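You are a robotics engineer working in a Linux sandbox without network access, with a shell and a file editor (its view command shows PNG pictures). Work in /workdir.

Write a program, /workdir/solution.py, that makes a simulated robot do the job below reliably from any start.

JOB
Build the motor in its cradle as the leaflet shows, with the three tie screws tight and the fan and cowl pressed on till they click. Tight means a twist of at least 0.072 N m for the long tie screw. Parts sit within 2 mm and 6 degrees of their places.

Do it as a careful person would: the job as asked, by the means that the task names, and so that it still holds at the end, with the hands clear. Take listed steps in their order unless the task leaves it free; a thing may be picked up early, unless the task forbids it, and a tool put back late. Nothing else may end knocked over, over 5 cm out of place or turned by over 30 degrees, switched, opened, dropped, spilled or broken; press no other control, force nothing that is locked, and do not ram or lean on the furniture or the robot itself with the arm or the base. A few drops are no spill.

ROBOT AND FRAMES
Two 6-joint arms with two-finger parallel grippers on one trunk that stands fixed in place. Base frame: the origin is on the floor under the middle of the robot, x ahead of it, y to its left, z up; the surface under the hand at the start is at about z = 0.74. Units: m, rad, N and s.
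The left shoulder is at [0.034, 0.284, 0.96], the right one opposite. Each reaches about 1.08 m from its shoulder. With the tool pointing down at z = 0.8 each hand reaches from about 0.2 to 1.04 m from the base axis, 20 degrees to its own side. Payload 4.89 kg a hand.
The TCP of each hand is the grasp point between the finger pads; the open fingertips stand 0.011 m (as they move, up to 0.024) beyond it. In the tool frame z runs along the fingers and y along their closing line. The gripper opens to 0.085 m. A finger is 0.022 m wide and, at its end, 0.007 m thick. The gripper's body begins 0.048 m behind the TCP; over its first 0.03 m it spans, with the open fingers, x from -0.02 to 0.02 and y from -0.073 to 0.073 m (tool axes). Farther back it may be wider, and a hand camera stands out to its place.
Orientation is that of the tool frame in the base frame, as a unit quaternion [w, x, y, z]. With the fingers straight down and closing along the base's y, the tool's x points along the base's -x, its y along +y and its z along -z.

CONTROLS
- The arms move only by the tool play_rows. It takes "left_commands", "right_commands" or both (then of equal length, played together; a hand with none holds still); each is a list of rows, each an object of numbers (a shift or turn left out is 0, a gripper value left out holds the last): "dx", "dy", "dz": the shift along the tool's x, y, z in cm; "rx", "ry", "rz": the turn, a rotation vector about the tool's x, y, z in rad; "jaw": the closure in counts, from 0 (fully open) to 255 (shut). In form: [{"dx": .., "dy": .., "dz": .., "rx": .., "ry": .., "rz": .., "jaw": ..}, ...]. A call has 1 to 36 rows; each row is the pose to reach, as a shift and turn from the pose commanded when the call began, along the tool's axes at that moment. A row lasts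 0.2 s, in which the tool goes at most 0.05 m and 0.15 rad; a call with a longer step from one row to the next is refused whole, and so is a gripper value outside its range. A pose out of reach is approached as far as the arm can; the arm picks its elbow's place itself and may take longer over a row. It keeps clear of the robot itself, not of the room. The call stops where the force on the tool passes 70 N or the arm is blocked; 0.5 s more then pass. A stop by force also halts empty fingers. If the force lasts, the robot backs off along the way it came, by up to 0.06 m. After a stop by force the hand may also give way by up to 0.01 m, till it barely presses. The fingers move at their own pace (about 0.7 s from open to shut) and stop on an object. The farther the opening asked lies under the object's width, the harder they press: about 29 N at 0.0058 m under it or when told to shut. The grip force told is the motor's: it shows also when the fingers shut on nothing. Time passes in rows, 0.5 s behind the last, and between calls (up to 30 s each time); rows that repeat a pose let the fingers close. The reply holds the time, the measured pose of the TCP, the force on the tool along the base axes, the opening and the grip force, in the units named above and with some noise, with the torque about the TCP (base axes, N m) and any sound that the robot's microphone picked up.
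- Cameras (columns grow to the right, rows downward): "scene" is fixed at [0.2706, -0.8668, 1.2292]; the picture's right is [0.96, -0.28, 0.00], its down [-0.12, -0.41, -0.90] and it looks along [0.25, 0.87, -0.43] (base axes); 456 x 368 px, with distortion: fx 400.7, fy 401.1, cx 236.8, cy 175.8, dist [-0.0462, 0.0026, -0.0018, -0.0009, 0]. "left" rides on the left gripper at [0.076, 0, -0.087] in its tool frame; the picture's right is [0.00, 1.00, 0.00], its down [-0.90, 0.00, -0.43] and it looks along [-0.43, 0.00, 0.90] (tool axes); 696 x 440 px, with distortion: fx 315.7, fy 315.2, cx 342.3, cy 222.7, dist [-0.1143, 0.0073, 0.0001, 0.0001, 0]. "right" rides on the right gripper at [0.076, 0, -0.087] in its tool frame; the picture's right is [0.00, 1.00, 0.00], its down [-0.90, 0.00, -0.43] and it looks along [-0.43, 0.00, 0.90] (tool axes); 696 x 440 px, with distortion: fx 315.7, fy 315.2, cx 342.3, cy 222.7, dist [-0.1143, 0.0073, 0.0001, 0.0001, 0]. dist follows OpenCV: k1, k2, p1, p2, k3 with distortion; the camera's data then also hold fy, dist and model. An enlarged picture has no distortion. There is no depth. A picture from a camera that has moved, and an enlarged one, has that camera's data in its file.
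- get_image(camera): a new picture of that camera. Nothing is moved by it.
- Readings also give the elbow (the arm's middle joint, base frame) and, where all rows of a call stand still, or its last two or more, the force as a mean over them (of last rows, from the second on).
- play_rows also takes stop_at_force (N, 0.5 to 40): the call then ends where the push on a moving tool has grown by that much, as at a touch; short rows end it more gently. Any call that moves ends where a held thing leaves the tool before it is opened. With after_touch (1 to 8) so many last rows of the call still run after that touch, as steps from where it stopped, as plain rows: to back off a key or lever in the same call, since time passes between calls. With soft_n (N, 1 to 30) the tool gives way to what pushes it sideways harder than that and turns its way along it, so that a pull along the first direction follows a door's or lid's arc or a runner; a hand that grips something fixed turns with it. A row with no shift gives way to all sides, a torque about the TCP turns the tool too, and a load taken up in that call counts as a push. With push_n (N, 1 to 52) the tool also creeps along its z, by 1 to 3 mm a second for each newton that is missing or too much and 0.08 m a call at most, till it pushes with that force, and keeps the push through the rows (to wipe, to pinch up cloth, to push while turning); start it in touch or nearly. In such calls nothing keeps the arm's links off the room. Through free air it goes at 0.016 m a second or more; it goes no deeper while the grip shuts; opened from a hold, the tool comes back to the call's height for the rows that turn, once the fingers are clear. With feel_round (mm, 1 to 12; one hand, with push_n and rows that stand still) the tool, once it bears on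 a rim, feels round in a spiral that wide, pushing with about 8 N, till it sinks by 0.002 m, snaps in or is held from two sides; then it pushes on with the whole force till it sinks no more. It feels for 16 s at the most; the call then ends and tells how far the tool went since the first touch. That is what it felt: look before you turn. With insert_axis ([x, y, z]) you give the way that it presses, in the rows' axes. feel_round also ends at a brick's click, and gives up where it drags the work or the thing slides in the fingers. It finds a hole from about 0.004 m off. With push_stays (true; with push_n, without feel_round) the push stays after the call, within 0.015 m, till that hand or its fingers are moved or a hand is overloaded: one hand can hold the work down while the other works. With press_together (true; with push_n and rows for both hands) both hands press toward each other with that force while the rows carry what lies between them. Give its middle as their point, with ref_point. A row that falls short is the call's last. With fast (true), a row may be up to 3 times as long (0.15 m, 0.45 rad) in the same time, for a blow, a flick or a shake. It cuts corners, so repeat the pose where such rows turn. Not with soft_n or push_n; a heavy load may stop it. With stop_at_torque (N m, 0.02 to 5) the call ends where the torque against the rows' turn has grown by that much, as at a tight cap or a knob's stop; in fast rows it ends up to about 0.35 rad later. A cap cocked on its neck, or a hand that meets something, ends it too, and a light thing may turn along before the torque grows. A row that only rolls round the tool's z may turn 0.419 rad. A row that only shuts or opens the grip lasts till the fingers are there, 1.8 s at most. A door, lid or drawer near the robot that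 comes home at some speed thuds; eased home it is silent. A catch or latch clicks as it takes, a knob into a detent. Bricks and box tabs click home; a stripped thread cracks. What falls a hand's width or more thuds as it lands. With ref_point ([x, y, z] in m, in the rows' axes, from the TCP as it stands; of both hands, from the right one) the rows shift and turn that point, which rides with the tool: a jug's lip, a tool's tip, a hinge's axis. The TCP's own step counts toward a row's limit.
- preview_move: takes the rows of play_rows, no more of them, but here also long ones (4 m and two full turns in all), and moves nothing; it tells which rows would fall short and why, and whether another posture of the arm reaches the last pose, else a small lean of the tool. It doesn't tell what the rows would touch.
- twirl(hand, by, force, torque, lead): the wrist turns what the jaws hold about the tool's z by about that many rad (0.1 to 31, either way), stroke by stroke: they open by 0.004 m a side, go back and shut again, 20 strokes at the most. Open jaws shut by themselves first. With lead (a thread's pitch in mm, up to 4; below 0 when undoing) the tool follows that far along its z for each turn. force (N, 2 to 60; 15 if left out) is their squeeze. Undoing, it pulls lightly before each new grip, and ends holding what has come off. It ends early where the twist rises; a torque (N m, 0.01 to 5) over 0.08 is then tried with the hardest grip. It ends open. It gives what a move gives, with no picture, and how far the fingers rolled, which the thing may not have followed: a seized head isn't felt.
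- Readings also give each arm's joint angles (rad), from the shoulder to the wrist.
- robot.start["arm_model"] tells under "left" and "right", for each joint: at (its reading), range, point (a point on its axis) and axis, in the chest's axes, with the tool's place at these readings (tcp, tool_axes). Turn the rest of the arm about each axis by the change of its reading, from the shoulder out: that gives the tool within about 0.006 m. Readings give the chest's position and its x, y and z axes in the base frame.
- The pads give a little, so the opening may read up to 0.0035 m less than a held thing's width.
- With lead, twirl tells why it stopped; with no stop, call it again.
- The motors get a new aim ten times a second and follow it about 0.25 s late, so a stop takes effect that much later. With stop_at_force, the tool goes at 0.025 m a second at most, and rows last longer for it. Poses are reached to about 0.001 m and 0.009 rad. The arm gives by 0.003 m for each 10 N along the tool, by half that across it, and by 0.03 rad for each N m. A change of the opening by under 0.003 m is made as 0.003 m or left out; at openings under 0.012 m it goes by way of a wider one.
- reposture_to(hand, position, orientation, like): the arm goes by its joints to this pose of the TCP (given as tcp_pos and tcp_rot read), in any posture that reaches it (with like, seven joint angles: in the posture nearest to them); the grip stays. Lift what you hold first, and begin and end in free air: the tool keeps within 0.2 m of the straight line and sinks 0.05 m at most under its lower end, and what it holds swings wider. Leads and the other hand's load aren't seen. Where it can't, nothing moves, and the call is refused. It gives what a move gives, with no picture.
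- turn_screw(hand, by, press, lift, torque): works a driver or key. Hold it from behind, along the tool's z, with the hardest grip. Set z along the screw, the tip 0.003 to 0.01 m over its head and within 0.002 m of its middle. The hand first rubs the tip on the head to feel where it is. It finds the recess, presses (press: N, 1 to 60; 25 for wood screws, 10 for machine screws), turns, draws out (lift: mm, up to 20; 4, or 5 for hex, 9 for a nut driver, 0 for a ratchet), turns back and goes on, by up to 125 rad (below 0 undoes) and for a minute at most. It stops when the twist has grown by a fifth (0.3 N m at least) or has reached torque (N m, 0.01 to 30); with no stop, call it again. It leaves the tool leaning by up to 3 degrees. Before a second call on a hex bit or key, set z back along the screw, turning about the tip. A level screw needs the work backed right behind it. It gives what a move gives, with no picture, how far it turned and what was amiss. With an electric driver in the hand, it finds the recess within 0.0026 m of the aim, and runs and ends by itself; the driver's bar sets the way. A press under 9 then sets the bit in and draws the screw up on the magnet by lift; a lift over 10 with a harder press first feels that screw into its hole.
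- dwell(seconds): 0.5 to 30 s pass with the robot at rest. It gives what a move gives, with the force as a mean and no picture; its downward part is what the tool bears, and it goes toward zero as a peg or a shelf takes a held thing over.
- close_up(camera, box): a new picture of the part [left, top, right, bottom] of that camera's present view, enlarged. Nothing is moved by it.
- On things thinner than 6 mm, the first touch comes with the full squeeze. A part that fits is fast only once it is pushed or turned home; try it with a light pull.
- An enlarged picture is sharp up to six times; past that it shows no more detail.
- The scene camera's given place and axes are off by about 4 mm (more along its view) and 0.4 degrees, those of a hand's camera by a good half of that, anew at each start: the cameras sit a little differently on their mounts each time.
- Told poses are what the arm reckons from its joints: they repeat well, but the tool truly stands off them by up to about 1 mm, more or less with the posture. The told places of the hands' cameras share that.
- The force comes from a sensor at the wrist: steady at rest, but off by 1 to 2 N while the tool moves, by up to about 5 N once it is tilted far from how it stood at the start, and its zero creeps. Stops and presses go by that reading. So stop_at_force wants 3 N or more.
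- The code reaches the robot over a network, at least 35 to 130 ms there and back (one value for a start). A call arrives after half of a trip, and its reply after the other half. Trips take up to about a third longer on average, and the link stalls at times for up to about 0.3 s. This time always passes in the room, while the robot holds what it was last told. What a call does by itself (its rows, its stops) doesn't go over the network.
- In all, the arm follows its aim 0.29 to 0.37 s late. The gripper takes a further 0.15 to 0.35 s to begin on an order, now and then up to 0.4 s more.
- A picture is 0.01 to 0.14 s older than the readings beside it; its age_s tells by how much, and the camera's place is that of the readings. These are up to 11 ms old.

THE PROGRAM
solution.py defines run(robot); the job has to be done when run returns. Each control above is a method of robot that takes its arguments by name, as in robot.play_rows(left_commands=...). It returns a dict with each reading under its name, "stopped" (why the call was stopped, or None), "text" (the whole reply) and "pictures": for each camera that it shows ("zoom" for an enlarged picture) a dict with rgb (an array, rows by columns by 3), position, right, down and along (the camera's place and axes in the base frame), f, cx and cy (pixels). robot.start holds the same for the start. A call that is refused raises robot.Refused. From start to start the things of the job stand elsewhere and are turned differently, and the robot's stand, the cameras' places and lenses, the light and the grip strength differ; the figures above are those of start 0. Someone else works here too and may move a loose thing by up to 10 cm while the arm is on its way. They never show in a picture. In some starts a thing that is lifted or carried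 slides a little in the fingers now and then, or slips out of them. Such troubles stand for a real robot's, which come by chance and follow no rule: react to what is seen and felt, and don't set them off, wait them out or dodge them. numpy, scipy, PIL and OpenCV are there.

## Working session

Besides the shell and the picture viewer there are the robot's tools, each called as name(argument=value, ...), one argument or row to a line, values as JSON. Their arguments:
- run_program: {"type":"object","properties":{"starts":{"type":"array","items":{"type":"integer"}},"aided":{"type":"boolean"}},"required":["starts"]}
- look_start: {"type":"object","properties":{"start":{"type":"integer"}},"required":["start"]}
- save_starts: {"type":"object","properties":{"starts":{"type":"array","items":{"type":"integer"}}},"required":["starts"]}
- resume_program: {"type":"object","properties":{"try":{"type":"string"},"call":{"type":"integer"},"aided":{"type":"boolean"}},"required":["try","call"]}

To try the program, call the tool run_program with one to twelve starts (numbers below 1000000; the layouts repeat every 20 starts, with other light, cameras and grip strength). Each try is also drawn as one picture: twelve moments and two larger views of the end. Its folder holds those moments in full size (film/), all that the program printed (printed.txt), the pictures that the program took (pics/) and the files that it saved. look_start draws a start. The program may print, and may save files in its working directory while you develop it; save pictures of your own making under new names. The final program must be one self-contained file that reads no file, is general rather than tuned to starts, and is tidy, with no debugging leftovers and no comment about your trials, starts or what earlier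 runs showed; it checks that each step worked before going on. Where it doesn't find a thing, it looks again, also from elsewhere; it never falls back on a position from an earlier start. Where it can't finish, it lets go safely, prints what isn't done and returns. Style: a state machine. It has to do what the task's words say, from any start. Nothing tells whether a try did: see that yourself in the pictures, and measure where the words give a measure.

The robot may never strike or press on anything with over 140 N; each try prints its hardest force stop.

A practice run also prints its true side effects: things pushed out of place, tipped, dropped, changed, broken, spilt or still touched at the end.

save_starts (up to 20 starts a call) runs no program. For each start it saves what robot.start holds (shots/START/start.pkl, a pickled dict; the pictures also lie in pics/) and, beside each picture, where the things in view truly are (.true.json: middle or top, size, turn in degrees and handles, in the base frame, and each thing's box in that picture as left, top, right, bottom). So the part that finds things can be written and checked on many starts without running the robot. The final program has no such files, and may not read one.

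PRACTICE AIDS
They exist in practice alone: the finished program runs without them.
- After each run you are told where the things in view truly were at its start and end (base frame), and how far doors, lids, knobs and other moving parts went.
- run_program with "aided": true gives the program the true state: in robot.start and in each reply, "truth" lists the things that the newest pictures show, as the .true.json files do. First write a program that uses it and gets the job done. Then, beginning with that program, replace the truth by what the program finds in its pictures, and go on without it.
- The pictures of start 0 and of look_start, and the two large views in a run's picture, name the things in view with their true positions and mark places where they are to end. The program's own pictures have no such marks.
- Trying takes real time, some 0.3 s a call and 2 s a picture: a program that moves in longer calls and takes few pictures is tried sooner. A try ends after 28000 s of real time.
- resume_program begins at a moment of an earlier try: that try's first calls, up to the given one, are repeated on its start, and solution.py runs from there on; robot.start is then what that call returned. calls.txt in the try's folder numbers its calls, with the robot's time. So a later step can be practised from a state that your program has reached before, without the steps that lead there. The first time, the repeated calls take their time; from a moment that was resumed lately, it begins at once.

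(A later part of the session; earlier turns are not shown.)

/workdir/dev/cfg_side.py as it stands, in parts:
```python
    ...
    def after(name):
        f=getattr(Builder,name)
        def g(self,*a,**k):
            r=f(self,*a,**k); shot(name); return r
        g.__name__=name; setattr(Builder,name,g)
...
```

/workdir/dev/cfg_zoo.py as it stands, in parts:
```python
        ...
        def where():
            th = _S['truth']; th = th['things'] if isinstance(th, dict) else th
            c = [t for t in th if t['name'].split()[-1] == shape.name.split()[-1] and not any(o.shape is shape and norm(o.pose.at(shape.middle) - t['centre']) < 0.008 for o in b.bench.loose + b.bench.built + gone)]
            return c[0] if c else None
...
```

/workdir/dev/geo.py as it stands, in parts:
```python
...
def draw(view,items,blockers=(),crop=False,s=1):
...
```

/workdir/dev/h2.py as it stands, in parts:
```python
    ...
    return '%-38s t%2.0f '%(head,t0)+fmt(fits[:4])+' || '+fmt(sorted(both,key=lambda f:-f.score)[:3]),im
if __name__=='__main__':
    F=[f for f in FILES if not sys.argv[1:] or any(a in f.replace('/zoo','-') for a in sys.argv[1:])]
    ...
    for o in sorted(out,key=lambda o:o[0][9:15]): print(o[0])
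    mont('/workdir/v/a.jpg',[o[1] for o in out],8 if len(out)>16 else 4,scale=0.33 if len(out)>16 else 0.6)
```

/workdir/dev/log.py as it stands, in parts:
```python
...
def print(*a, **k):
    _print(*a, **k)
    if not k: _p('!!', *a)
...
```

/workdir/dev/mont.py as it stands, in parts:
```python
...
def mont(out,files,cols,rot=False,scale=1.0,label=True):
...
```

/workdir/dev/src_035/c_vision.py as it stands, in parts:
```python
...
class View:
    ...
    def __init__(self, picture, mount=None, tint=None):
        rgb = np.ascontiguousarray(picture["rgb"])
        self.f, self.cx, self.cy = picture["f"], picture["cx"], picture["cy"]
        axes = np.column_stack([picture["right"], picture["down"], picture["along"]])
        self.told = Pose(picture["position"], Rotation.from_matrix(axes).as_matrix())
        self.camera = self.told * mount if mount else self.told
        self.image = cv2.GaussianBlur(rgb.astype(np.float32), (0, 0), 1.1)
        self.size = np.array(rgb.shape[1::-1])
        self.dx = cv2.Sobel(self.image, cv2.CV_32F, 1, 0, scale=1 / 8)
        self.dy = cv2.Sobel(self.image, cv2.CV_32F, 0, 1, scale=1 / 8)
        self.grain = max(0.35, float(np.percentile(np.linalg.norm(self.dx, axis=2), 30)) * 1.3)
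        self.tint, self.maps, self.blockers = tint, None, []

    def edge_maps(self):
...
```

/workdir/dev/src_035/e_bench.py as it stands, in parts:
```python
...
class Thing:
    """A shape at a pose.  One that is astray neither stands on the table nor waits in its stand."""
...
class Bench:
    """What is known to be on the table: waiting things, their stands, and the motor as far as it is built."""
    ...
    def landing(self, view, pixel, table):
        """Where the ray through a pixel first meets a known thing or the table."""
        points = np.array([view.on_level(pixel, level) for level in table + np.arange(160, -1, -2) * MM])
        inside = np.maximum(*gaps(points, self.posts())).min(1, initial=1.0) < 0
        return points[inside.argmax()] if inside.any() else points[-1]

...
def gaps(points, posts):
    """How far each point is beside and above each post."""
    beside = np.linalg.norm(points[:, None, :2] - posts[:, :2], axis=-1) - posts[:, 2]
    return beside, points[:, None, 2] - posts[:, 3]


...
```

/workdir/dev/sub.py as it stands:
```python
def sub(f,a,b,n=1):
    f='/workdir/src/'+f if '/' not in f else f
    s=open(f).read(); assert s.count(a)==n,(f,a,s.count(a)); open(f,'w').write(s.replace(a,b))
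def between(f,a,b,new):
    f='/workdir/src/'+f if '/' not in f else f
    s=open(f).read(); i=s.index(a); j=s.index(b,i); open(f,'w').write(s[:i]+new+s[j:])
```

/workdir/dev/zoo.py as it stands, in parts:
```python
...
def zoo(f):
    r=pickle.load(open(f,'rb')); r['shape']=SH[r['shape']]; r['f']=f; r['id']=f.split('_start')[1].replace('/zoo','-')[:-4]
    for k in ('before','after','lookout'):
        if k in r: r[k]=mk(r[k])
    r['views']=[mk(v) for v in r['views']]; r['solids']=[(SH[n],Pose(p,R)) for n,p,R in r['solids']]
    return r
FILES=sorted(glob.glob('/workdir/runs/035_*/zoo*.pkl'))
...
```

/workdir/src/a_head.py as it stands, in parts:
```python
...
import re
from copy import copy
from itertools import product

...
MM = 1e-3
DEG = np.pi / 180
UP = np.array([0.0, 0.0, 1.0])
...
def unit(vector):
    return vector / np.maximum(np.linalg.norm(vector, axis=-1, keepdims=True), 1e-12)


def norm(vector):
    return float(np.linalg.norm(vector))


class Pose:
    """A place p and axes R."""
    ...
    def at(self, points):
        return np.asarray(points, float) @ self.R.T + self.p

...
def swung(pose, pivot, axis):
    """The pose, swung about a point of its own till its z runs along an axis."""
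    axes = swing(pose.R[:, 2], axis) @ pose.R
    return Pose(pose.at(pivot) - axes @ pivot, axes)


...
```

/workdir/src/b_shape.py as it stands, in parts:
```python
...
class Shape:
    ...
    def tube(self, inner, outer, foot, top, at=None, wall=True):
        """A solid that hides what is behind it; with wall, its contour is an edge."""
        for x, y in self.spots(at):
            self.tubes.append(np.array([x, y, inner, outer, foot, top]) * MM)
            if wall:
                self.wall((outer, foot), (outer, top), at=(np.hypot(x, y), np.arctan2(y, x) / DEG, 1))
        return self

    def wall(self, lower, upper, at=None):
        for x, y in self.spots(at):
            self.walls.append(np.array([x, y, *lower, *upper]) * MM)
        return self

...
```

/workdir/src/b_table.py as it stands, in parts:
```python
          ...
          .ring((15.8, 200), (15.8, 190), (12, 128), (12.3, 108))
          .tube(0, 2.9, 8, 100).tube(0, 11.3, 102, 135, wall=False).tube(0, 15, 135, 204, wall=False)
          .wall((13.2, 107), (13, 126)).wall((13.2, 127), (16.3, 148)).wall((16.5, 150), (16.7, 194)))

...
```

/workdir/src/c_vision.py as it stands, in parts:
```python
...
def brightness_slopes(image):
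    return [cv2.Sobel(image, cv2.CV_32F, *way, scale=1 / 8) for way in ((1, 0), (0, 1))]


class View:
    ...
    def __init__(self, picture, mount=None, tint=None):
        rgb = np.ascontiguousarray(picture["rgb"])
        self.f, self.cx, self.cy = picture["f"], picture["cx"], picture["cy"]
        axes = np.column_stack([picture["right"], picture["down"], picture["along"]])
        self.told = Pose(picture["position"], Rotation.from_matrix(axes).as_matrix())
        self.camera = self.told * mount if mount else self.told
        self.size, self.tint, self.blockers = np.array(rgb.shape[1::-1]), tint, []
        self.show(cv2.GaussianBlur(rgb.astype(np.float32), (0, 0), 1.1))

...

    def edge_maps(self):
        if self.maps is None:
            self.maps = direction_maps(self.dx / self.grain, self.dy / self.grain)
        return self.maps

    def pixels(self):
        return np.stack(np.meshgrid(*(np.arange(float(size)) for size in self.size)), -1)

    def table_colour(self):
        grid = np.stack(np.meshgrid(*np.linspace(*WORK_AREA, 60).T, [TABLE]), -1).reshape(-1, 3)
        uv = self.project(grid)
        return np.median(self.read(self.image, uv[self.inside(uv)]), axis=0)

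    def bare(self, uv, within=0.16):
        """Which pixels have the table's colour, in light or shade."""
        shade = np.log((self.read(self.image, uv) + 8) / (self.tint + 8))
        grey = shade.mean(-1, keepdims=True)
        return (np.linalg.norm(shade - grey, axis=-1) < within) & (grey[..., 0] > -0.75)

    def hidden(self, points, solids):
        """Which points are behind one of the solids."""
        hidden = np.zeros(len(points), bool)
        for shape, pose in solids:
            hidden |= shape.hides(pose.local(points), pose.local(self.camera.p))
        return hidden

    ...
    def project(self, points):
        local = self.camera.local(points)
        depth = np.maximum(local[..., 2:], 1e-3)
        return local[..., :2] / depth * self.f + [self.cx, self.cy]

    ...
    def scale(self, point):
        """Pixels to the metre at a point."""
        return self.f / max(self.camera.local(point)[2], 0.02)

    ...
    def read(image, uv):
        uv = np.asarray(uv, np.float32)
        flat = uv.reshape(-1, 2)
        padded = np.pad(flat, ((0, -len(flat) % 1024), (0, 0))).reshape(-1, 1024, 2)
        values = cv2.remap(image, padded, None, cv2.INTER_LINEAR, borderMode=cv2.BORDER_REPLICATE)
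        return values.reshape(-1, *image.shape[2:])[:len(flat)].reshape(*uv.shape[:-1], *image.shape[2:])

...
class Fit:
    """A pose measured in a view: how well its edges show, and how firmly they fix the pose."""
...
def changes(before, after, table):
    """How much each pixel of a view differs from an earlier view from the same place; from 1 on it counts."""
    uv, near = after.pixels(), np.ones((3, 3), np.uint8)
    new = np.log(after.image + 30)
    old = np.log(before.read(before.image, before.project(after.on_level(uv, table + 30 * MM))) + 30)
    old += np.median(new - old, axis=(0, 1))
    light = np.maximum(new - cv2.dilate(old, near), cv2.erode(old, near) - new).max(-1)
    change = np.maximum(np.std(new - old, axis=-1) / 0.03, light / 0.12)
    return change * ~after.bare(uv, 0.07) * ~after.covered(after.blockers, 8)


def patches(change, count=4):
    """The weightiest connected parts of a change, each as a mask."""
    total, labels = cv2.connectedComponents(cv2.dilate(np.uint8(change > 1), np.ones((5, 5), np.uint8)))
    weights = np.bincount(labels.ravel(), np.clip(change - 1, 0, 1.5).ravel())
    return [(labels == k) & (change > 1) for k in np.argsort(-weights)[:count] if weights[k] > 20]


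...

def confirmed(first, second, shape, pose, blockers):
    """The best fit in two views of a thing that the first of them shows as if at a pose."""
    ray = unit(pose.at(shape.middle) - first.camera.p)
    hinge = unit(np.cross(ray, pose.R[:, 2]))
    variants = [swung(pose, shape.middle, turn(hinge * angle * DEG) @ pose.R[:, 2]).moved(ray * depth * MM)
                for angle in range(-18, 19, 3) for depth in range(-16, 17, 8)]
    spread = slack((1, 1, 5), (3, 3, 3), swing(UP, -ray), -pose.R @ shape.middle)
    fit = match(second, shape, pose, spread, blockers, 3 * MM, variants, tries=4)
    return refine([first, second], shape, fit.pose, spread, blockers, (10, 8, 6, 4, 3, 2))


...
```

View /workdir/v/b.jpg

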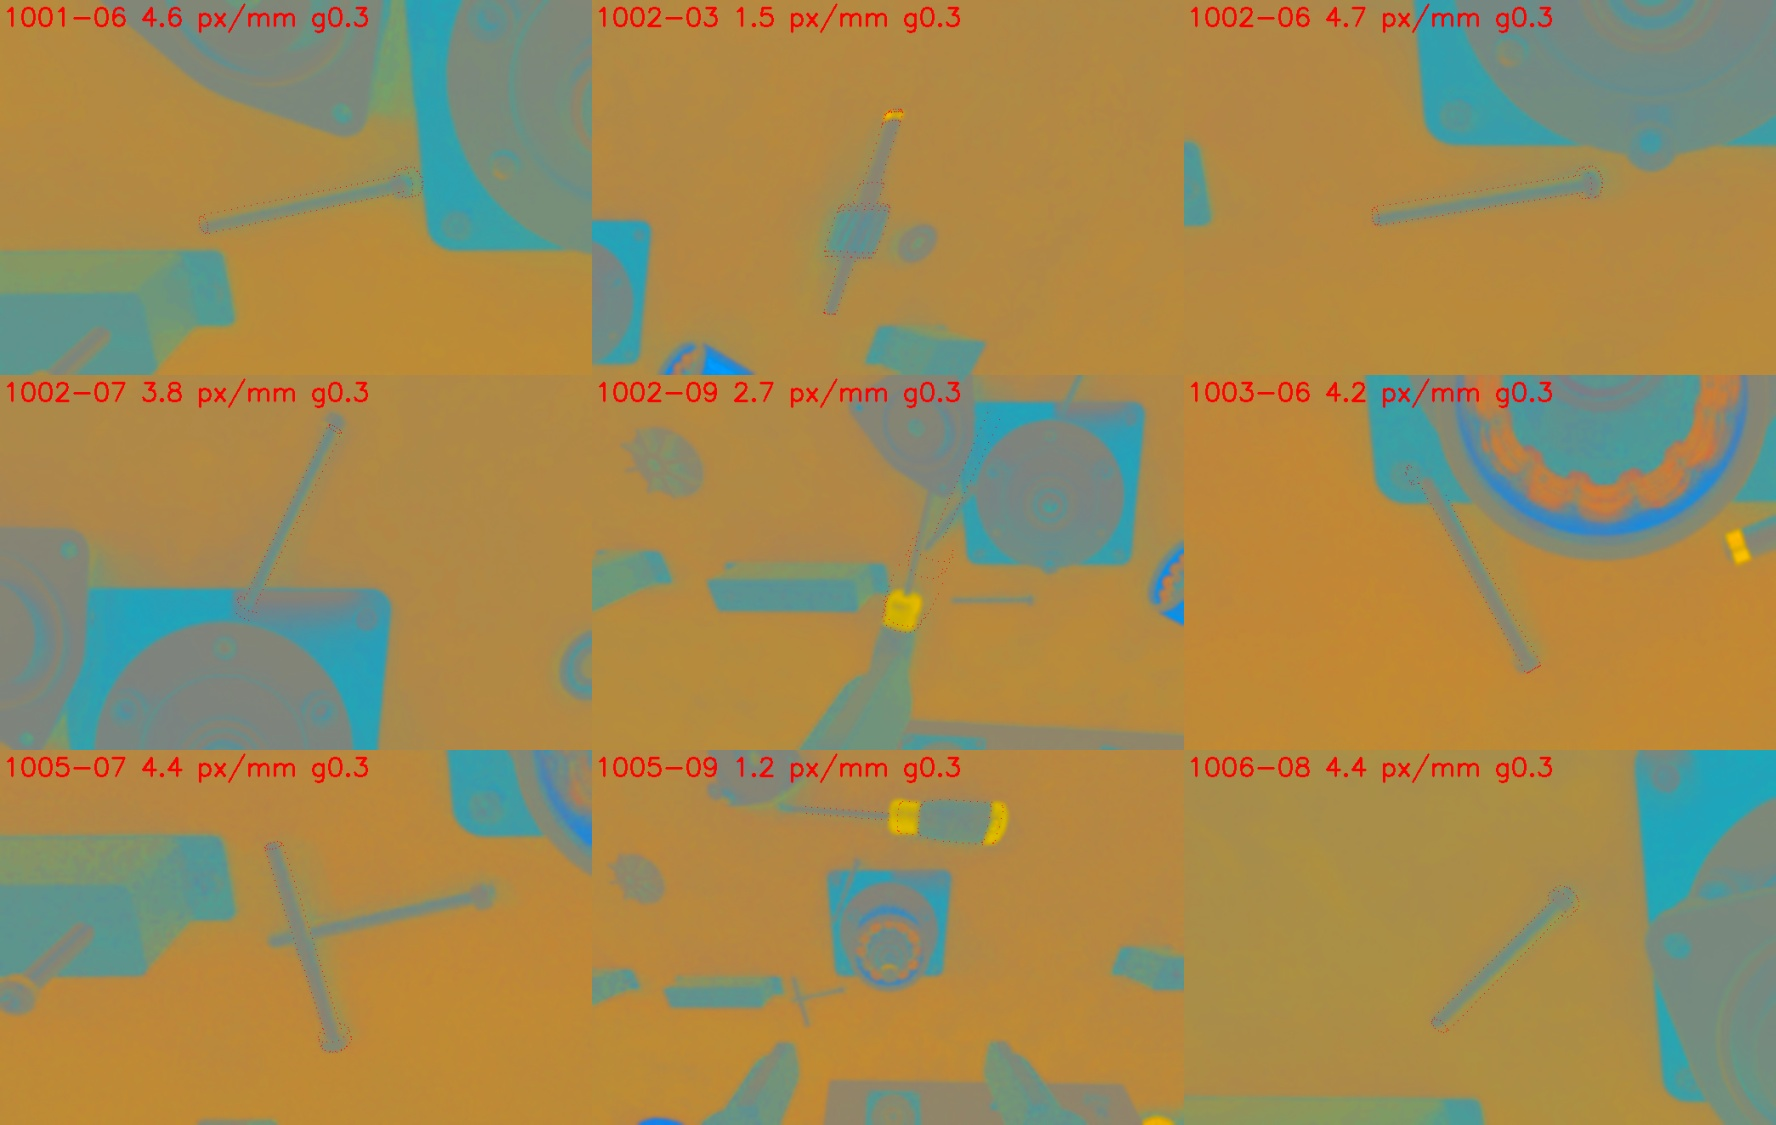

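```bash
cd /workdir/dev && export OMP_NUM_THREADS=1 OPENBLAS_NUM_THREADS=1; python3 - <<'E'
from sub import *
between('c_vision.py','        self.size, self.tint, self.blockers =','    def edge_maps','''        self.image = cv2.GaussianBlur(rgb.astype(np.float32), (0, 0), 1.1)
        self.size = np.array(rgb.shape[1::-1])
        self.dx, self.dy = brightness_slopes(self.image)
        self.grain = max(0.35, float(np.percentile(np.linalg.norm(self.dx, axis=2), 30)) * 1.3)
        self.tint, self.maps, self.blockers = tint, None, []

''')
sub('a_head.py','from copy import copy\n','')
sub('b_table.py','''.tube(0, 15, 135, 204, wall=False)
          .wall((13.2, 107), (13, 126)).wall((13.2, 127), (16.3, 148)).wall((16.5, 150), (16.7, 194)))''','''.tube(0, 15, 135, 204, wall=False))''')
between('c_vision.py','    def bare(','    def hidden(','''    def strangeness(self, uv):
        """How far the colours of pixels are from the table's, in light or shade; from 1 on it counts."""
        shade = np.log((self.read(self.image, uv) + 8) / (self.tint + 8))
        return np.maximum(np.std(shade, axis=-1) / 0.065, -shade.mean(-1) / 0.9)

    def bare(self, uv):
        return self.strangeness(uv) < 1.4

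''')
sub('c_vision.py',"change * ~after.bare(uv, 0.07) *","change * (after.strangeness(uv) > 0.6) *")
sub('c_vision.py','def confirmed(','''def lying(marks, shape, spot, floor):
    """The pose of a slender thing near a spot whose silhouette covers most of what some views mark.

    marks: views, each with a picture that is 1 on the thing, -1 beside it and 0 where that can't be told.
    floor: tells for points how high the things under them are.
    The pose is bred from many guesses, each a middle and an axis.
    """
    heights = (np.arange(50) + 0.5) / 50 * shape.height
    radii = np.array([max((outer for *_, outer, foot, top in shape.tubes if foot < z < top), default=0) for z in heights])
    along, across = heights - shape.height / 2, np.outer(radii, [-0.7, -0.35, 0, 0.35, 0.7])

    def worth(middles, axes):
        spines = middles[:, None] + along[:, None] * axes[:, None]
        sunk = floor(spines[:, 2::5]) + radii[2::5] - spines[:, 2::5, 2]
        total = -np.abs(sunk.max(1)) / 0.15 - middles[:, 2] / 0.6
        for view, mark in marks:
            sides = np.cross(axes, unit(middles - view.camera.p))
            points = spines[:, :, None] + across[..., None] * unit(sides)[:, None, None]
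            covered = view.read(np.pad(mark[1:-1, 1:-1], 1), view.project(points)).mean(2) @ radii / radii.sum()
            total += covered * np.linalg.norm(sides, axis=1) / len(marks)
        return total

    chance = np.random.default_rng(0)
    axes = unit(chance.normal(size=(5000, 3)) * [1, 1, 0.2])
    middles = spot + axes * chance.uniform(-0.4, 0.4, (5000, 1)) * shape.height + UP * chance.uniform(0, 0.02, (5000, 1))
    for spread in np.geomspace(0.1, 0.003, 24):
        best = np.tile(np.argsort(-worth(middles, axes))[:40], 25)
        steps = chance.normal(size=(3, len(best), 3)) * spread * (np.arange(len(best)) >= 40)[:, None]
        middles = middles[best] + (steps[0] * 0.3 + axes[best] * steps[1, :, :1]) * shape.height
        axes = unit(axes[best] + steps[2]) * np.where(np.arange(len(best)) < 850, 1, -1)[:, None]
    pose = swung(Pose(middles[0] - shape.middle), shape.middle, axes[0])
    return Fit(pose, worth(middles[:1], axes[:1])[0] + middles[0, 2] / 0.6)


def confirmed(''')
E
cat > h5.py <<'E'
from zoo import *
import time
from multiprocessing import Pool
cv2.setNumThreads(1)
def one(f):
    r=zoo(f); t=r.get('truth'); sh=r['shape']
    if not t or len(r['views'])<2 or sh.height<2.5*sh.radius: return None
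    b=Bench(); b.built=[Thing(*s) for s in r['solids']]
    a=r['after']; a.tint=a.table_colour()
    m=changes(r['before'],a,r['table']); P=patches(m)
    c=a.project(np.array(t['centre']))
    d=[np.linalg.norm(np.argwhere(p)[:,::-1]-c,axis=1).min() for p in P]
    head='%-8s %-6s t%3d y%4d %s'%(r['id'],sh.name.split()[-1][-6:],t['tilt'],t['yaw'],' '.join('%d%s'%(p.sum(),'*'*bool(x<20)) for p,x in zip(P,d)))
    res=[]; im=None
    for k,p in enumerate(P[:2]):
        spot=b.landing(a,np.argwhere(p).mean(0)[::-1],r['table'])
        def mark(v): return np.float32(np.clip(2*v.strangeness(v.pixels())-2,-1,1)*~v.covered(r['solids']+v.blockers,int(2*MM*v.scale(spot))))
        marks=[(a,np.float32(np.where(p,1,np.minimum(mark(a),0))))]+[(v,mark(v)) for v in r['views'][1:]]
        posts=b.posts()
        def floor(pts): 
            beside,_=gaps(pts.reshape(-1,3),posts)
            return np.where(beside<0,posts[:,3],r['table']).max(1).reshape(pts.shape[:-1])
        t0=time.time(); fit=lying(marks,sh,spot,floor); t0=time.time()-t0
        ax=fit.pose.R[:,2]
        res.append('%s%02d/%d/t%d/y%d'%('*'*bool(d[k]<20),fit.score*100,norm(fit.pose.at(sh.middle)-t['centre'])/MM,fit.pose.tilt/DEG,np.arctan2(ax[1],ax[0])/DEG))
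        if d[k]<20 or im is None:
            w=r['views'][1]; im=draw(w,[(sh,fit.pose)],s=1); c=w.project(fit.pose.at(UP*sh.height)); cv2.circle(im,tuple(int(x) for x in c),25,(0,255,0),2); cv2.putText(im,r['id'],(3,30),0,1,(0,0,255),2)
    return '%-44s t%2.0f '%(head,t0)+'  '.join(res),im
if __name__=='__main__':
    F=[f for f in FILES if not sys.argv[1:] or any(a in f.replace('/zoo','-') for a in sys.argv[1:])]
    out=[o for o in Pool(2).map(one,F,1) if o]
    for o in sorted(out,key=lambda o:o[0][9:15]): print(o[0])
    mont('/workdir/v/a.jpg',[o[1] for o in out],6 if len(out)>16 else 4,scale=0.42 if len(out)>16 else 0.6)
E
time python3 h5.py
```

```text
1001-09  driver t173 y-120 2704* 465 254 203 t 2 *94/4/t86/y60  15/424/t85/y-88
1002-09  driver t101 y 158 1499* 231 174 100 t 2 *73/3/t85/y-20  43/76/t85/y-148
1003-09  driver t 84 y -57 3453* 402 188 26  t 2 *61/16/t85/y124  40/98/t131/y-123
1004-09  driver t  0 y -86 1195* 214 145 56  t 2 *82/5/t84/y93  00/634/t85/y74
1005-09  driver t  0 y -94 5073* 170 91 71   t 2 *96/3/t85/y86  00/518/t85/y-124
1006-09  driver t101 y-142 2269* 212 103 90  t 2 *91/4/t84/y40  00/321/t85/y110
1001-03  rotor  t 90 y 151 3024* 628 144 74  t 2 *95/3/t91/y-118  09/178/t113/y55
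1002-03  rotor  t 90 y  89 3022* 2439 677 27 t 2 *97/0/t89/y179  26/159/t73/y60
1003-03  rotor  t 90 y-158 1740* 659 82      t 2 *94/3/t88/y-67  09/182/t114/y57
1001-06  screw  t 88 y-159 401* 127 243 132  t 2 *89/5/t90/y101  27/88/t58/y-107
1001-07  screw  t 47 y-108 221* 208 119      t 2 *74/30/t88/y-15  44/15/t109/y-93
1001-08  screw  t 88 y  23 379* 83           t 2 *85/1/t89/y110  16/67/t108/y94
1002-06  screw  t 88 y  11 323* 79           t 2 *88/1/t87/y101  06/160/t59/y-72
1002-07  screw  t 95 y  50 648* 134 58 57    t 2 *89/1/t94/y152  11/274/t162/y-49
1002-08  screw  t 80 y-138 408* 116 23 69    t 2 *85/3/t87/y131  10/106/t14/y144
1003-06  screw  t 96 y -64 273* 101 74 35    t 2 *83/0/t94/y22  07/173/t50/y-74
1003-07  screw  t 16 y -54 152 101 99 112    t 2 12/218/t162/y-45  13/1200/t81/y36
1003-08  screw  t 86 y-144 282* 121 75 95    t 2 *74/20/t86/y-8  10/126/t91/y123
1004-06  screw  t 88 y 171 308* 122 90       t 2 *17/92/t139/y-80  12/114/t88/y109
1004-07  screw  t  0 y -90 477 284 163 120   t 2 31/153/t92/y-48  31/572/t58/y79
1004-08  screw  t 88 y  42 511* 128 109 78   t 2 *61/43/t88/y42  11/202/t161/y-47
1005-06  screw  t 88 y  21 327* 83 105       t 2 *92/2/t88/y113  09/110/t63/y-109
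1005-07  screw  t 93 y  96 435* 129 96 129   t 2 *87/23/t87/y103  23/62/t114/y88
1005-08  screw  t 90 y-116 525* 132 79 94    t 2 *59/2/t84/y150  11/167/t63/y121
1006-06  screw  t 96 y-152 137 118* 39       t 2 11/163/t19/y132  *63/1/t81/y129
1006-07  screw  t 99 y-124 308* 125          t 2 *66/5/t86/y-39  10/196/t91/y119
1006-08  screw  t 88 y-137 520 313* 96 92    t 2 33/520/t88/y-88  *71/1/t88/y129
real	1m36.879s
user	3m1.715s
sys	0m5.516s
```

View /workdir/v/a.jpg

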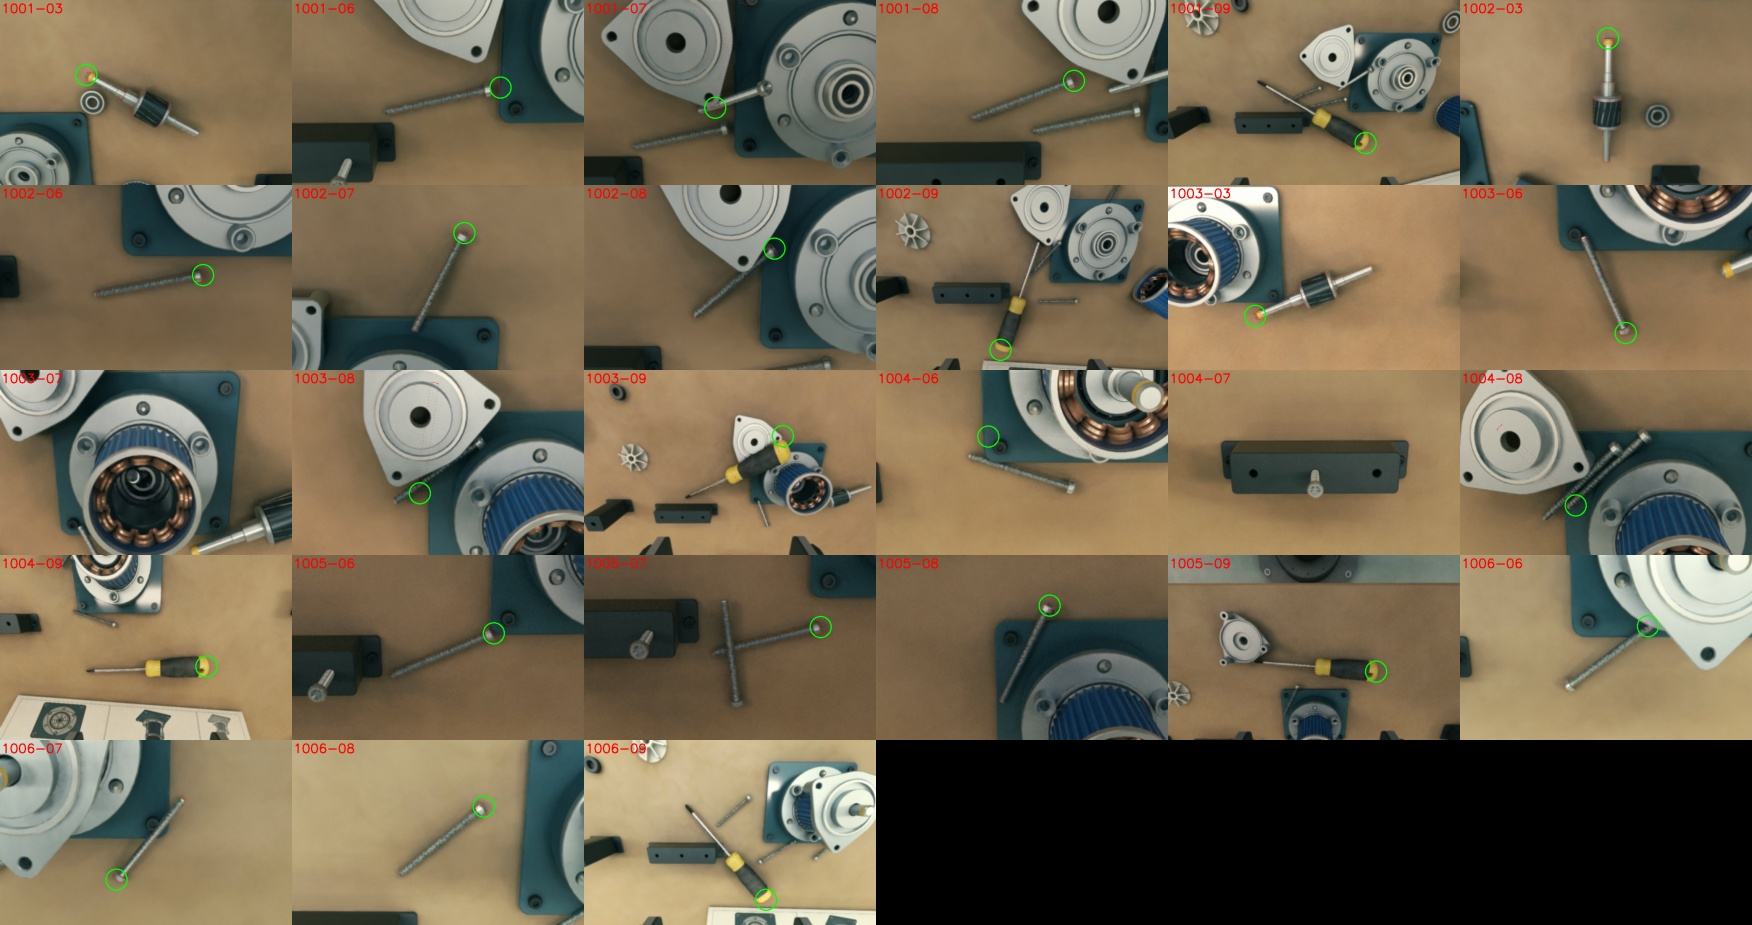

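```bash
cd /workdir; wc -l src/*.py; cat src/a_head.py; cat src/b_shape.py; cat src/b_table.py
```

```text
   99 src/a_head.py
  133 src/b_shape.py
   64 src/b_table.py
  412 src/c_vision.py
  146 src/d_arm.py
  115 src/e_bench.py
  583 src/f_task.py
 1552 total
"""Builds the small motor in its cradle as the leaflet shows.

The hand cameras find every part by fitting its edges.  A state machine takes
the parts in the leaflet's order; each step looks again before it grips, checks
the part in the fingers, sets it by feel and checks the result in a picture.
"""
import re
from itertools import product

import cv2
import numpy as np
from scipy.spatial.transform import Rotation

MM = 1e-3
DEG = np.pi / 180
UP = np.array([0.0, 0.0, 1.0])
DOWN = np.diag([-1.0, 1.0, -1.0])             # tool axes with the fingers straight down
TABLE = 0.74                                  # the table's height as told; calibration refines it
FINEST = 7.5 / MM                             # pixels to the metre that a picture is enlarged to at most
WORK_AREA = np.array([[0.15, -0.6], [0.76, 0.6]])


# ------------------------------------------------------------------ geometry

def turn(vector):
    return Rotation.from_rotvec(vector).as_matrix()


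def turn_vector(matrix):
    return Rotation.from_matrix(matrix).as_rotvec()


def yawed(angle):
    return turn(UP * angle)


def wrap(angle, period=2 * np.pi):
    return (angle + period / 2) % period - period / 2


def unit(vector):
    return vector / np.maximum(np.linalg.norm(vector, axis=-1, keepdims=True), 1e-12)


def norm(vector):
    return float(np.linalg.norm(vector))


class Pose:
    """A place p and axes R."""

    def __init__(self, p=(0, 0, 0), R=None):
        self.p = np.array(p, float)
        self.R = np.eye(3) if R is None else np.array(R, float)

    def __mul__(self, other):
        return Pose(self.at(other.p), self.R @ other.R)

    def inverse(self):
        return Pose(-self.R.T @ self.p, self.R.T)

    def at(self, points):
        return np.asarray(points, float) @ self.R.T + self.p

    def local(self, points):
        return (np.asarray(points, float) - self.p) @ self.R

    def moved(self, shift):
        return Pose(self.p + shift, self.R)

    def raised(self, height):
        return self.moved(UP * height)

    @property
    def yaw(self):
        return float(np.arctan2(self.R[1, 0], self.R[0, 0]))

    @property
    def tilt(self):
        return float(np.arccos(np.clip(self.R[2, 2], -1, 1)))


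def swing(start, end):
    """The shortest turn from one direction to another."""
    axis = np.cross(start, end)
    return turn(unit(axis) * np.arctan2(norm(axis), start @ end))


def swung(pose, pivot, axis):
    """The pose, swung about a point of its own till its z runs along an axis."""
    axes = swing(pose.R[:, 2], axis) @ pose.R
    return Pose(pose.at(pivot) - axes @ pivot, axes)


def arch(heights):
    """The lowest curve over the heights that bends only downward."""
    places = np.arange(len(heights))
    return np.max([np.interp(places, [a, b], heights[[a, b]], 0, 0) for a in places for b in places[a:]], axis=0)


# -------------------------------------------------------------------- shapes

class Shape:
    """The edges and solids of a thing, given in mm about its axis, z up from its foot.

    Its first top rings show from above.  It looks the same after a turn by period degrees (0: by any turn).
    It waits on the table, or in a stand: a shape whose own foot is sunk below the thing's.
    With lobes, its rings swell by these shares twice and four times a turn.
    A fit of it can be trusted from the score sure on.  A reversible one is the same upside down.
    """

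    def __init__(self, name, radius=0, height=0, top=0, period=0, stand=None, sunk=0, lobes=(0, 0), sure=0.4,
                 reversible=False):
        self.sure, self.reversible = sure, reversible
        self.name, self.radius, self.height, self.lobes = name, radius * MM, height * MM, lobes
        self.top, self.period, self.stand, self.sunk = top, period * DEG, stand, sunk * MM
        self.middle = UP * self.height / 2
        self.rings, self.lines, self.walls, self.tubes, self.boxes = [], [], [], [], []

    @staticmethod
    def spots(at):
        """The axis itself, or the places (distance, first angle, count) evenly round it."""
        if at is None:
            return [(0.0, 0.0)]
        distance, first, count = at
        angles = first * DEG + np.arange(count) * 2 * np.pi / count
        return list(zip(distance * np.cos(angles), distance * np.sin(angles)))

    def ring(self, *radius_heights, at=None, arc=(0, 360)):
        for radius, z in radius_heights:
            for x, y in self.spots(at):
                phase = np.arctan2(y, x)
                self.rings.append((x * MM, y * MM, radius * MM, z * MM, phase + arc[0] * DEG, phase + arc[1] * DEG))
        return self

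    def line(self, *corners, count=1):
        """A chain of straight edges, repeated count times round the axis."""
        for k in range(count):
            chain = np.array(corners, float) * MM @ yawed(2 * np.pi * k / count).T
            self.lines += zip(chain[:-1], chain[1:])
        return self

    def tube(self, inner, outer, foot, top, at=None, wall=True):
        """A solid that hides what is behind it; with wall, its contour is an edge."""
        for x, y in self.spots(at):
            self.tubes.append(np.array([x, y, inner, outer, foot, top]) * MM)
            if wall:
                self.wall((outer, foot), (outer, top), at=(np.hypot(x, y), np.arctan2(y, x) / DEG, 1))
        return self

    def wall(self, lower, upper, at=None):
        for x, y in self.spots(at):
            self.walls.append(np.array([x, y, *lower, *upper]) * MM)
        return self

    def box(self, low, high, count=1):
        for k in range(count):
            self.boxes.append((np.array(low) * MM, np.array(high) * MM, yawed(2 * np.pi * k / count)))
        return self

    def hull(self, pose):
        """Points that span the thing at a pose."""
        return pose.at([[x, y, z] for x, y in self.spots((self.radius, 0, 12))
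                        for z in np.linspace(0, self.height, 2 + int(self.height / 0.03))])

    def resting(self, axes):
        """How high its middle is over a level that it rests on with these axes."""
        up = axes[2]
        return -min(up @ ([x, y, z] - self.middle) - outer * norm(up[:2])
                    for x, y, _, outer, *ends in self.tubes for z in ends)

    def turns(self, pose):
        """The pose with every yaw that needs a try of its own."""
        count = max(1, round(self.period / (3 * DEG)))
        return [Pose(pose.p, pose.R @ yawed(self.period * (k - count // 2) / count)) for k in range(count)]

    def rim(self, angles):
        swell = 1 + self.lobes[0] * np.cos(2 * angles) + self.lobes[1] * np.cos(4 * angles)
        return np.column_stack([swell * np.cos(angles), swell * np.sin(angles), 0 * angles])

    def edges(self, eye, spacing):
        """Points along all edges as seen from eye, their directions and their edges' numbers."""
        points, tangents = [], []
        for x, y, radius, z, first, last in self.rings:
            count = int((last - first) * max(radius / spacing, 2.6))
            angles = first + (np.arange(count) + 0.5) / count * (last - first)
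            rim = self.rim(angles)
            points.append(radius * rim + [x, y, z])
            tangents.append(unit(self.rim(angles + 1e-3) - rim))
        lines = list(self.lines)
        for x, y, r0, z0, r1, z1 in self.walls:
            away = np.hypot(eye[0] - x, eye[1] - y)
            graze = (r0 + (eye[2] - z0) * (r1 - r0) / (z1 - z0)) / max(away, 1e-6)
            for side in (-1, 1) if abs(graze) < 0.8 else ():
                angle = np.arctan2(eye[1] - y, eye[0] - x) + side * np.arccos(graze)
                cos, sin = np.cos(angle), np.sin(angle)
                lines.append((np.array([x + r0 * cos, y + r0 * sin, z0]), np.array([x + r1 * cos, y + r1 * sin, z1])))
        for start, end in lines:
            seen = norm(np.cross(end - start, unit(start - eye)))
            count = max(1, int(seen / spacing))
            points.append(start + np.outer((np.arange(count) + 0.5) / count, end - start))
            tangents.append(np.tile(unit(end - start), (count, 1)))
        tags = np.repeat(np.arange(len(points)), [len(p) for p in points])
        return np.vstack(points), np.vstack(tangents), tags

    def hides(self, points, eye, skin=0.35 * MM):
        """Which points have one of the solids between themselves and the eye."""
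        ray = unit(eye - points) + 1e-9
        flat = np.sum(ray[:, :2] ** 2, 1)
        hidden = np.zeros(len(points), bool)

        def within(offset, radius):
            middle = -np.sum(offset * ray[:, :2], 1) / flat
            half = np.sqrt(np.maximum(middle ** 2 - (np.sum(offset ** 2, 1) - radius ** 2) / flat, 0))
            return middle - half, middle + half

        for x, y, inner, outer, foot, top in self.tubes:
            low, high = (foot + skin - points[:, 2]) / ray[:, 2], (top - skin - points[:, 2]) / ray[:, 2]
            enter, leave = within(points[:, :2] - [x, y], outer - skin)
            enter = np.maximum(np.maximum(enter, np.minimum(low, high)), 0)
            leave = np.minimum(leave, np.maximum(low, high))
            depth = np.maximum(leave - enter, 0)
            if inner:
                first, last = within(points[:, :2] - [x, y], inner + skin)
                depth -= np.maximum(np.minimum(leave, last) - np.maximum(enter, first), 0)
            hidden |= depth > skin
        for low, high, axes in self.boxes:
            start, way = points @ axes, ray @ axes + 1e-9
            a, b = (low + skin - start) / way, (high - skin - start) / way
            hidden |= np.maximum(a, b).min(1) - np.maximum(np.minimum(a, b).max(1), 0) > skin
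        return hidden


BOSSES, PINS = (38, 0, 3), (38, 60, 3)        # where the screws and the cradle's pins stand

PLATE = (Shape("cradle's plate", 75, 6)
         .tube(0, 53, 0, 6).tube(0, 16, 0, 6, at=(53, 45, 4)).tube(0, 4.5, 6, 11, at=(61, 45, 4)))
STAND = Shape("rotor stand", 26, 42).tube(0, 19, 0, 42)
RACK = Shape("screw rack", 22, 36).tube(0, 12, 0, 36)
HOLDER = (Shape("screwdriver holder", 19, 74, sure=0.3)
          .ring((4.2, 74)).line((13, -11, 74), (13, 11, 74), count=4).box((-13, -13, 0), (13, 13, 74)))
CRADLE = (Shape("cradle", 46, 46, top=2, period=120, stand=PLATE)
          .ring((45.7, 33.4), (26.25, 33.6)).tube(26, 46, 6, 34)
          .ring((3.15, 43.3), (1, 45.7), at=PINS).tube(0, 3.15, 34, 43.3, at=PINS))
FLANGE = (Shape("flange", 46, 24, top=4, period=120)
          .ring((45.55, 9.8), (30.35, 14), (14.05, 22), (5.5, 15), (16.1, 21.8), (6.48, 16), (13.05, 21), (29.2, 12.8))
          .ring((46, 4.5), (32.05, 10.3))
          .ring((5.85, 23.8), (4.8, 24), (2.6, 21.7), at=BOSSES).ring((3.65, 9.6), at=PINS)
          .tube(5.5, 46, 4, 10).tube(29.2, 32, 10, 13.8, wall=False).tube(5.5, 16.4, 10, 16, wall=False)
          .tube(13.1, 16.4, 10, 22).tube(3.6, 6.1, 10, 24, at=BOSSES))
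BEARING = (Shape("bearing", 13, 8, top=3, reversible=True)
           .ring((12.5, 8), (10.92, 8), (7.18, 8), (5.6, 8), (12.94, 0.4)).tube(5.1, 13, 0, 8))
STATOR = (Shape("stator", 29, 66, top=2, reversible=True)
          .ring((25.85, 65.6), (28.8, 65), (29, 61.2), (29, 0.1), (26.2, 60.5), (29, 4.8), (25.85, 0.4))
          .tube(26, 29, 0, 66).tube(16, 26, 12, 54, wall=False))
ROTOR = (Shape("rotor", 15.5, 130, top=2, stand=STAND, sunk=5, sure=0.3)
         .ring((13.6, 75.5), (14.5, 74), (14.6, 71.5), (3.2, 130), (4.45, 128.3), (4.5, 123.6), (6.8, 88.5))
         .ring((15.3, 45), (14, 41.5), (3.8, 0.3)).tube(0, 4, 0.3, 30).tube(0, 5, 30, 41.5)
         .tube(0, 15.4, 45, 70).tube(0, 14.3, 41.5, 75.5, wall=False).tube(0, 7, 75.5, 88.5)
         .tube(0, 4.95, 88.5, 97.5).tube(0, 4.5, 97.5, 128.3))
SHIELD = (Shape("end shield", 44, 37, top=4, period=120)
          .ring((5.45, 36.8), (22.76, 30.05), (24.67, 30.05), (17.0, 36.7), (25.7, 29))
          .ring((2.56, 25.4), at=BOSSES).ring((5.88, 26), at=BOSSES, arc=(-47, 47))
          .line((42, 4.3, 26), (21.8, 23.2, 26), count=3).line((42, -4.3, 26), (21.8, -23.2, 26), count=3)
          .tube(5.4, 17.2, 26, 37).tube(22.7, 25.8, 26, 29.6, wall=False).tube(5.4, 32, 20, 26, wall=False)
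          .tube(2.6, 6, 0, 26, at=BOSSES).box((20, -13, 20), (33, 13, 26), count=3))
SCREW = (Shape("tie screw", 4.5, 67, top=2, stand=RACK, sunk=3, sure=0.3)
         .ring((3.25, 67), (4.35, 65.9), (4.4, 62.5), (2.2, 0.4)).tube(0, 4.4, 62.5, 66.5).tube(0, 2.4, 0.4, 62.5))
SEAL = (Shape("seal", 10, 9, top=3, reversible=True)
        .ring((10, 8.15), (9.2, 9), (5.46, 9), (4.64, 8.15), (10, 0.8), (4.64, 0.85)).tube(4.7, 10, 0, 9))
FAN = (Shape("fan", 23, 13, top=3, period=45)
       .ring((22.96, 1.8), (8, 12.85), (4.63, 13)).tube(4.7, 8, 0, 13, wall=False).tube(4.7, 23, 0, 1.8, wall=False)
       .line((8, 0.8, 12), (22.8, 0.8, 12), (22.8, -0.8, 12), (8, -0.8, 12), count=8)
       .box((8, -0.8, 0), (22.8, 0.8, 12), count=8))
COWL = (Shape("cowl", 29, 40, top=4, period=45)
        .ring((23.96, 40), (20.88, 39.9), (19.14, 39.9), (15.87, 39.9), (14.13, 39.9), (10.85, 39.9), (29, 0))
        .line((6, 0.8, 39.9), (24, 0.8, 39.9), count=8).line((6, -0.8, 39.9), (24, -0.8, 39.9), count=8)
        .tube(0, 29, 0, 36).tube(0, 27, 36, 39.9, wall=False))
DRIVER = (Shape("screwdriver", 17, 206, top=1, period=180, stand=HOLDER, sunk=2, lobes=(0.027, -0.045),
                sure=0.35)
          .ring((15.8, 200), (15.8, 190), (12, 128), (12.3, 108))
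          .tube(0, 2.9, 8, 100).tube(0, 11.3, 102, 135, wall=False).tube(0, 15, 135, 204, wall=False))


def fingertip_reach(opening):
    """How far the fingertips stand beyond the TCP."""
    return float(np.interp(opening / MM, [0, 10, 18, 28, 38, 52, 65, 85],
                           [23.9, 24.0, 24.1, 23.6, 22.5, 20.2, 17.3, 10.7])) * MM


def fingers(opening):
    """The two fingers in the tool frame, a little larger than they are."""
    inner, tip = opening / 2 / MM - 0.5, fingertip_reach(opening) / MM + 1
    return (Shape("fingers").box((-12, inner, tip - 39), (12, inner + 9, tip), count=2)
            .box((-12, inner, tip - 39), (12, inner + 16, tip - 6), count=2)
            .box((-21, inner, -60), (21, 74, tip - 38), count=2))
```

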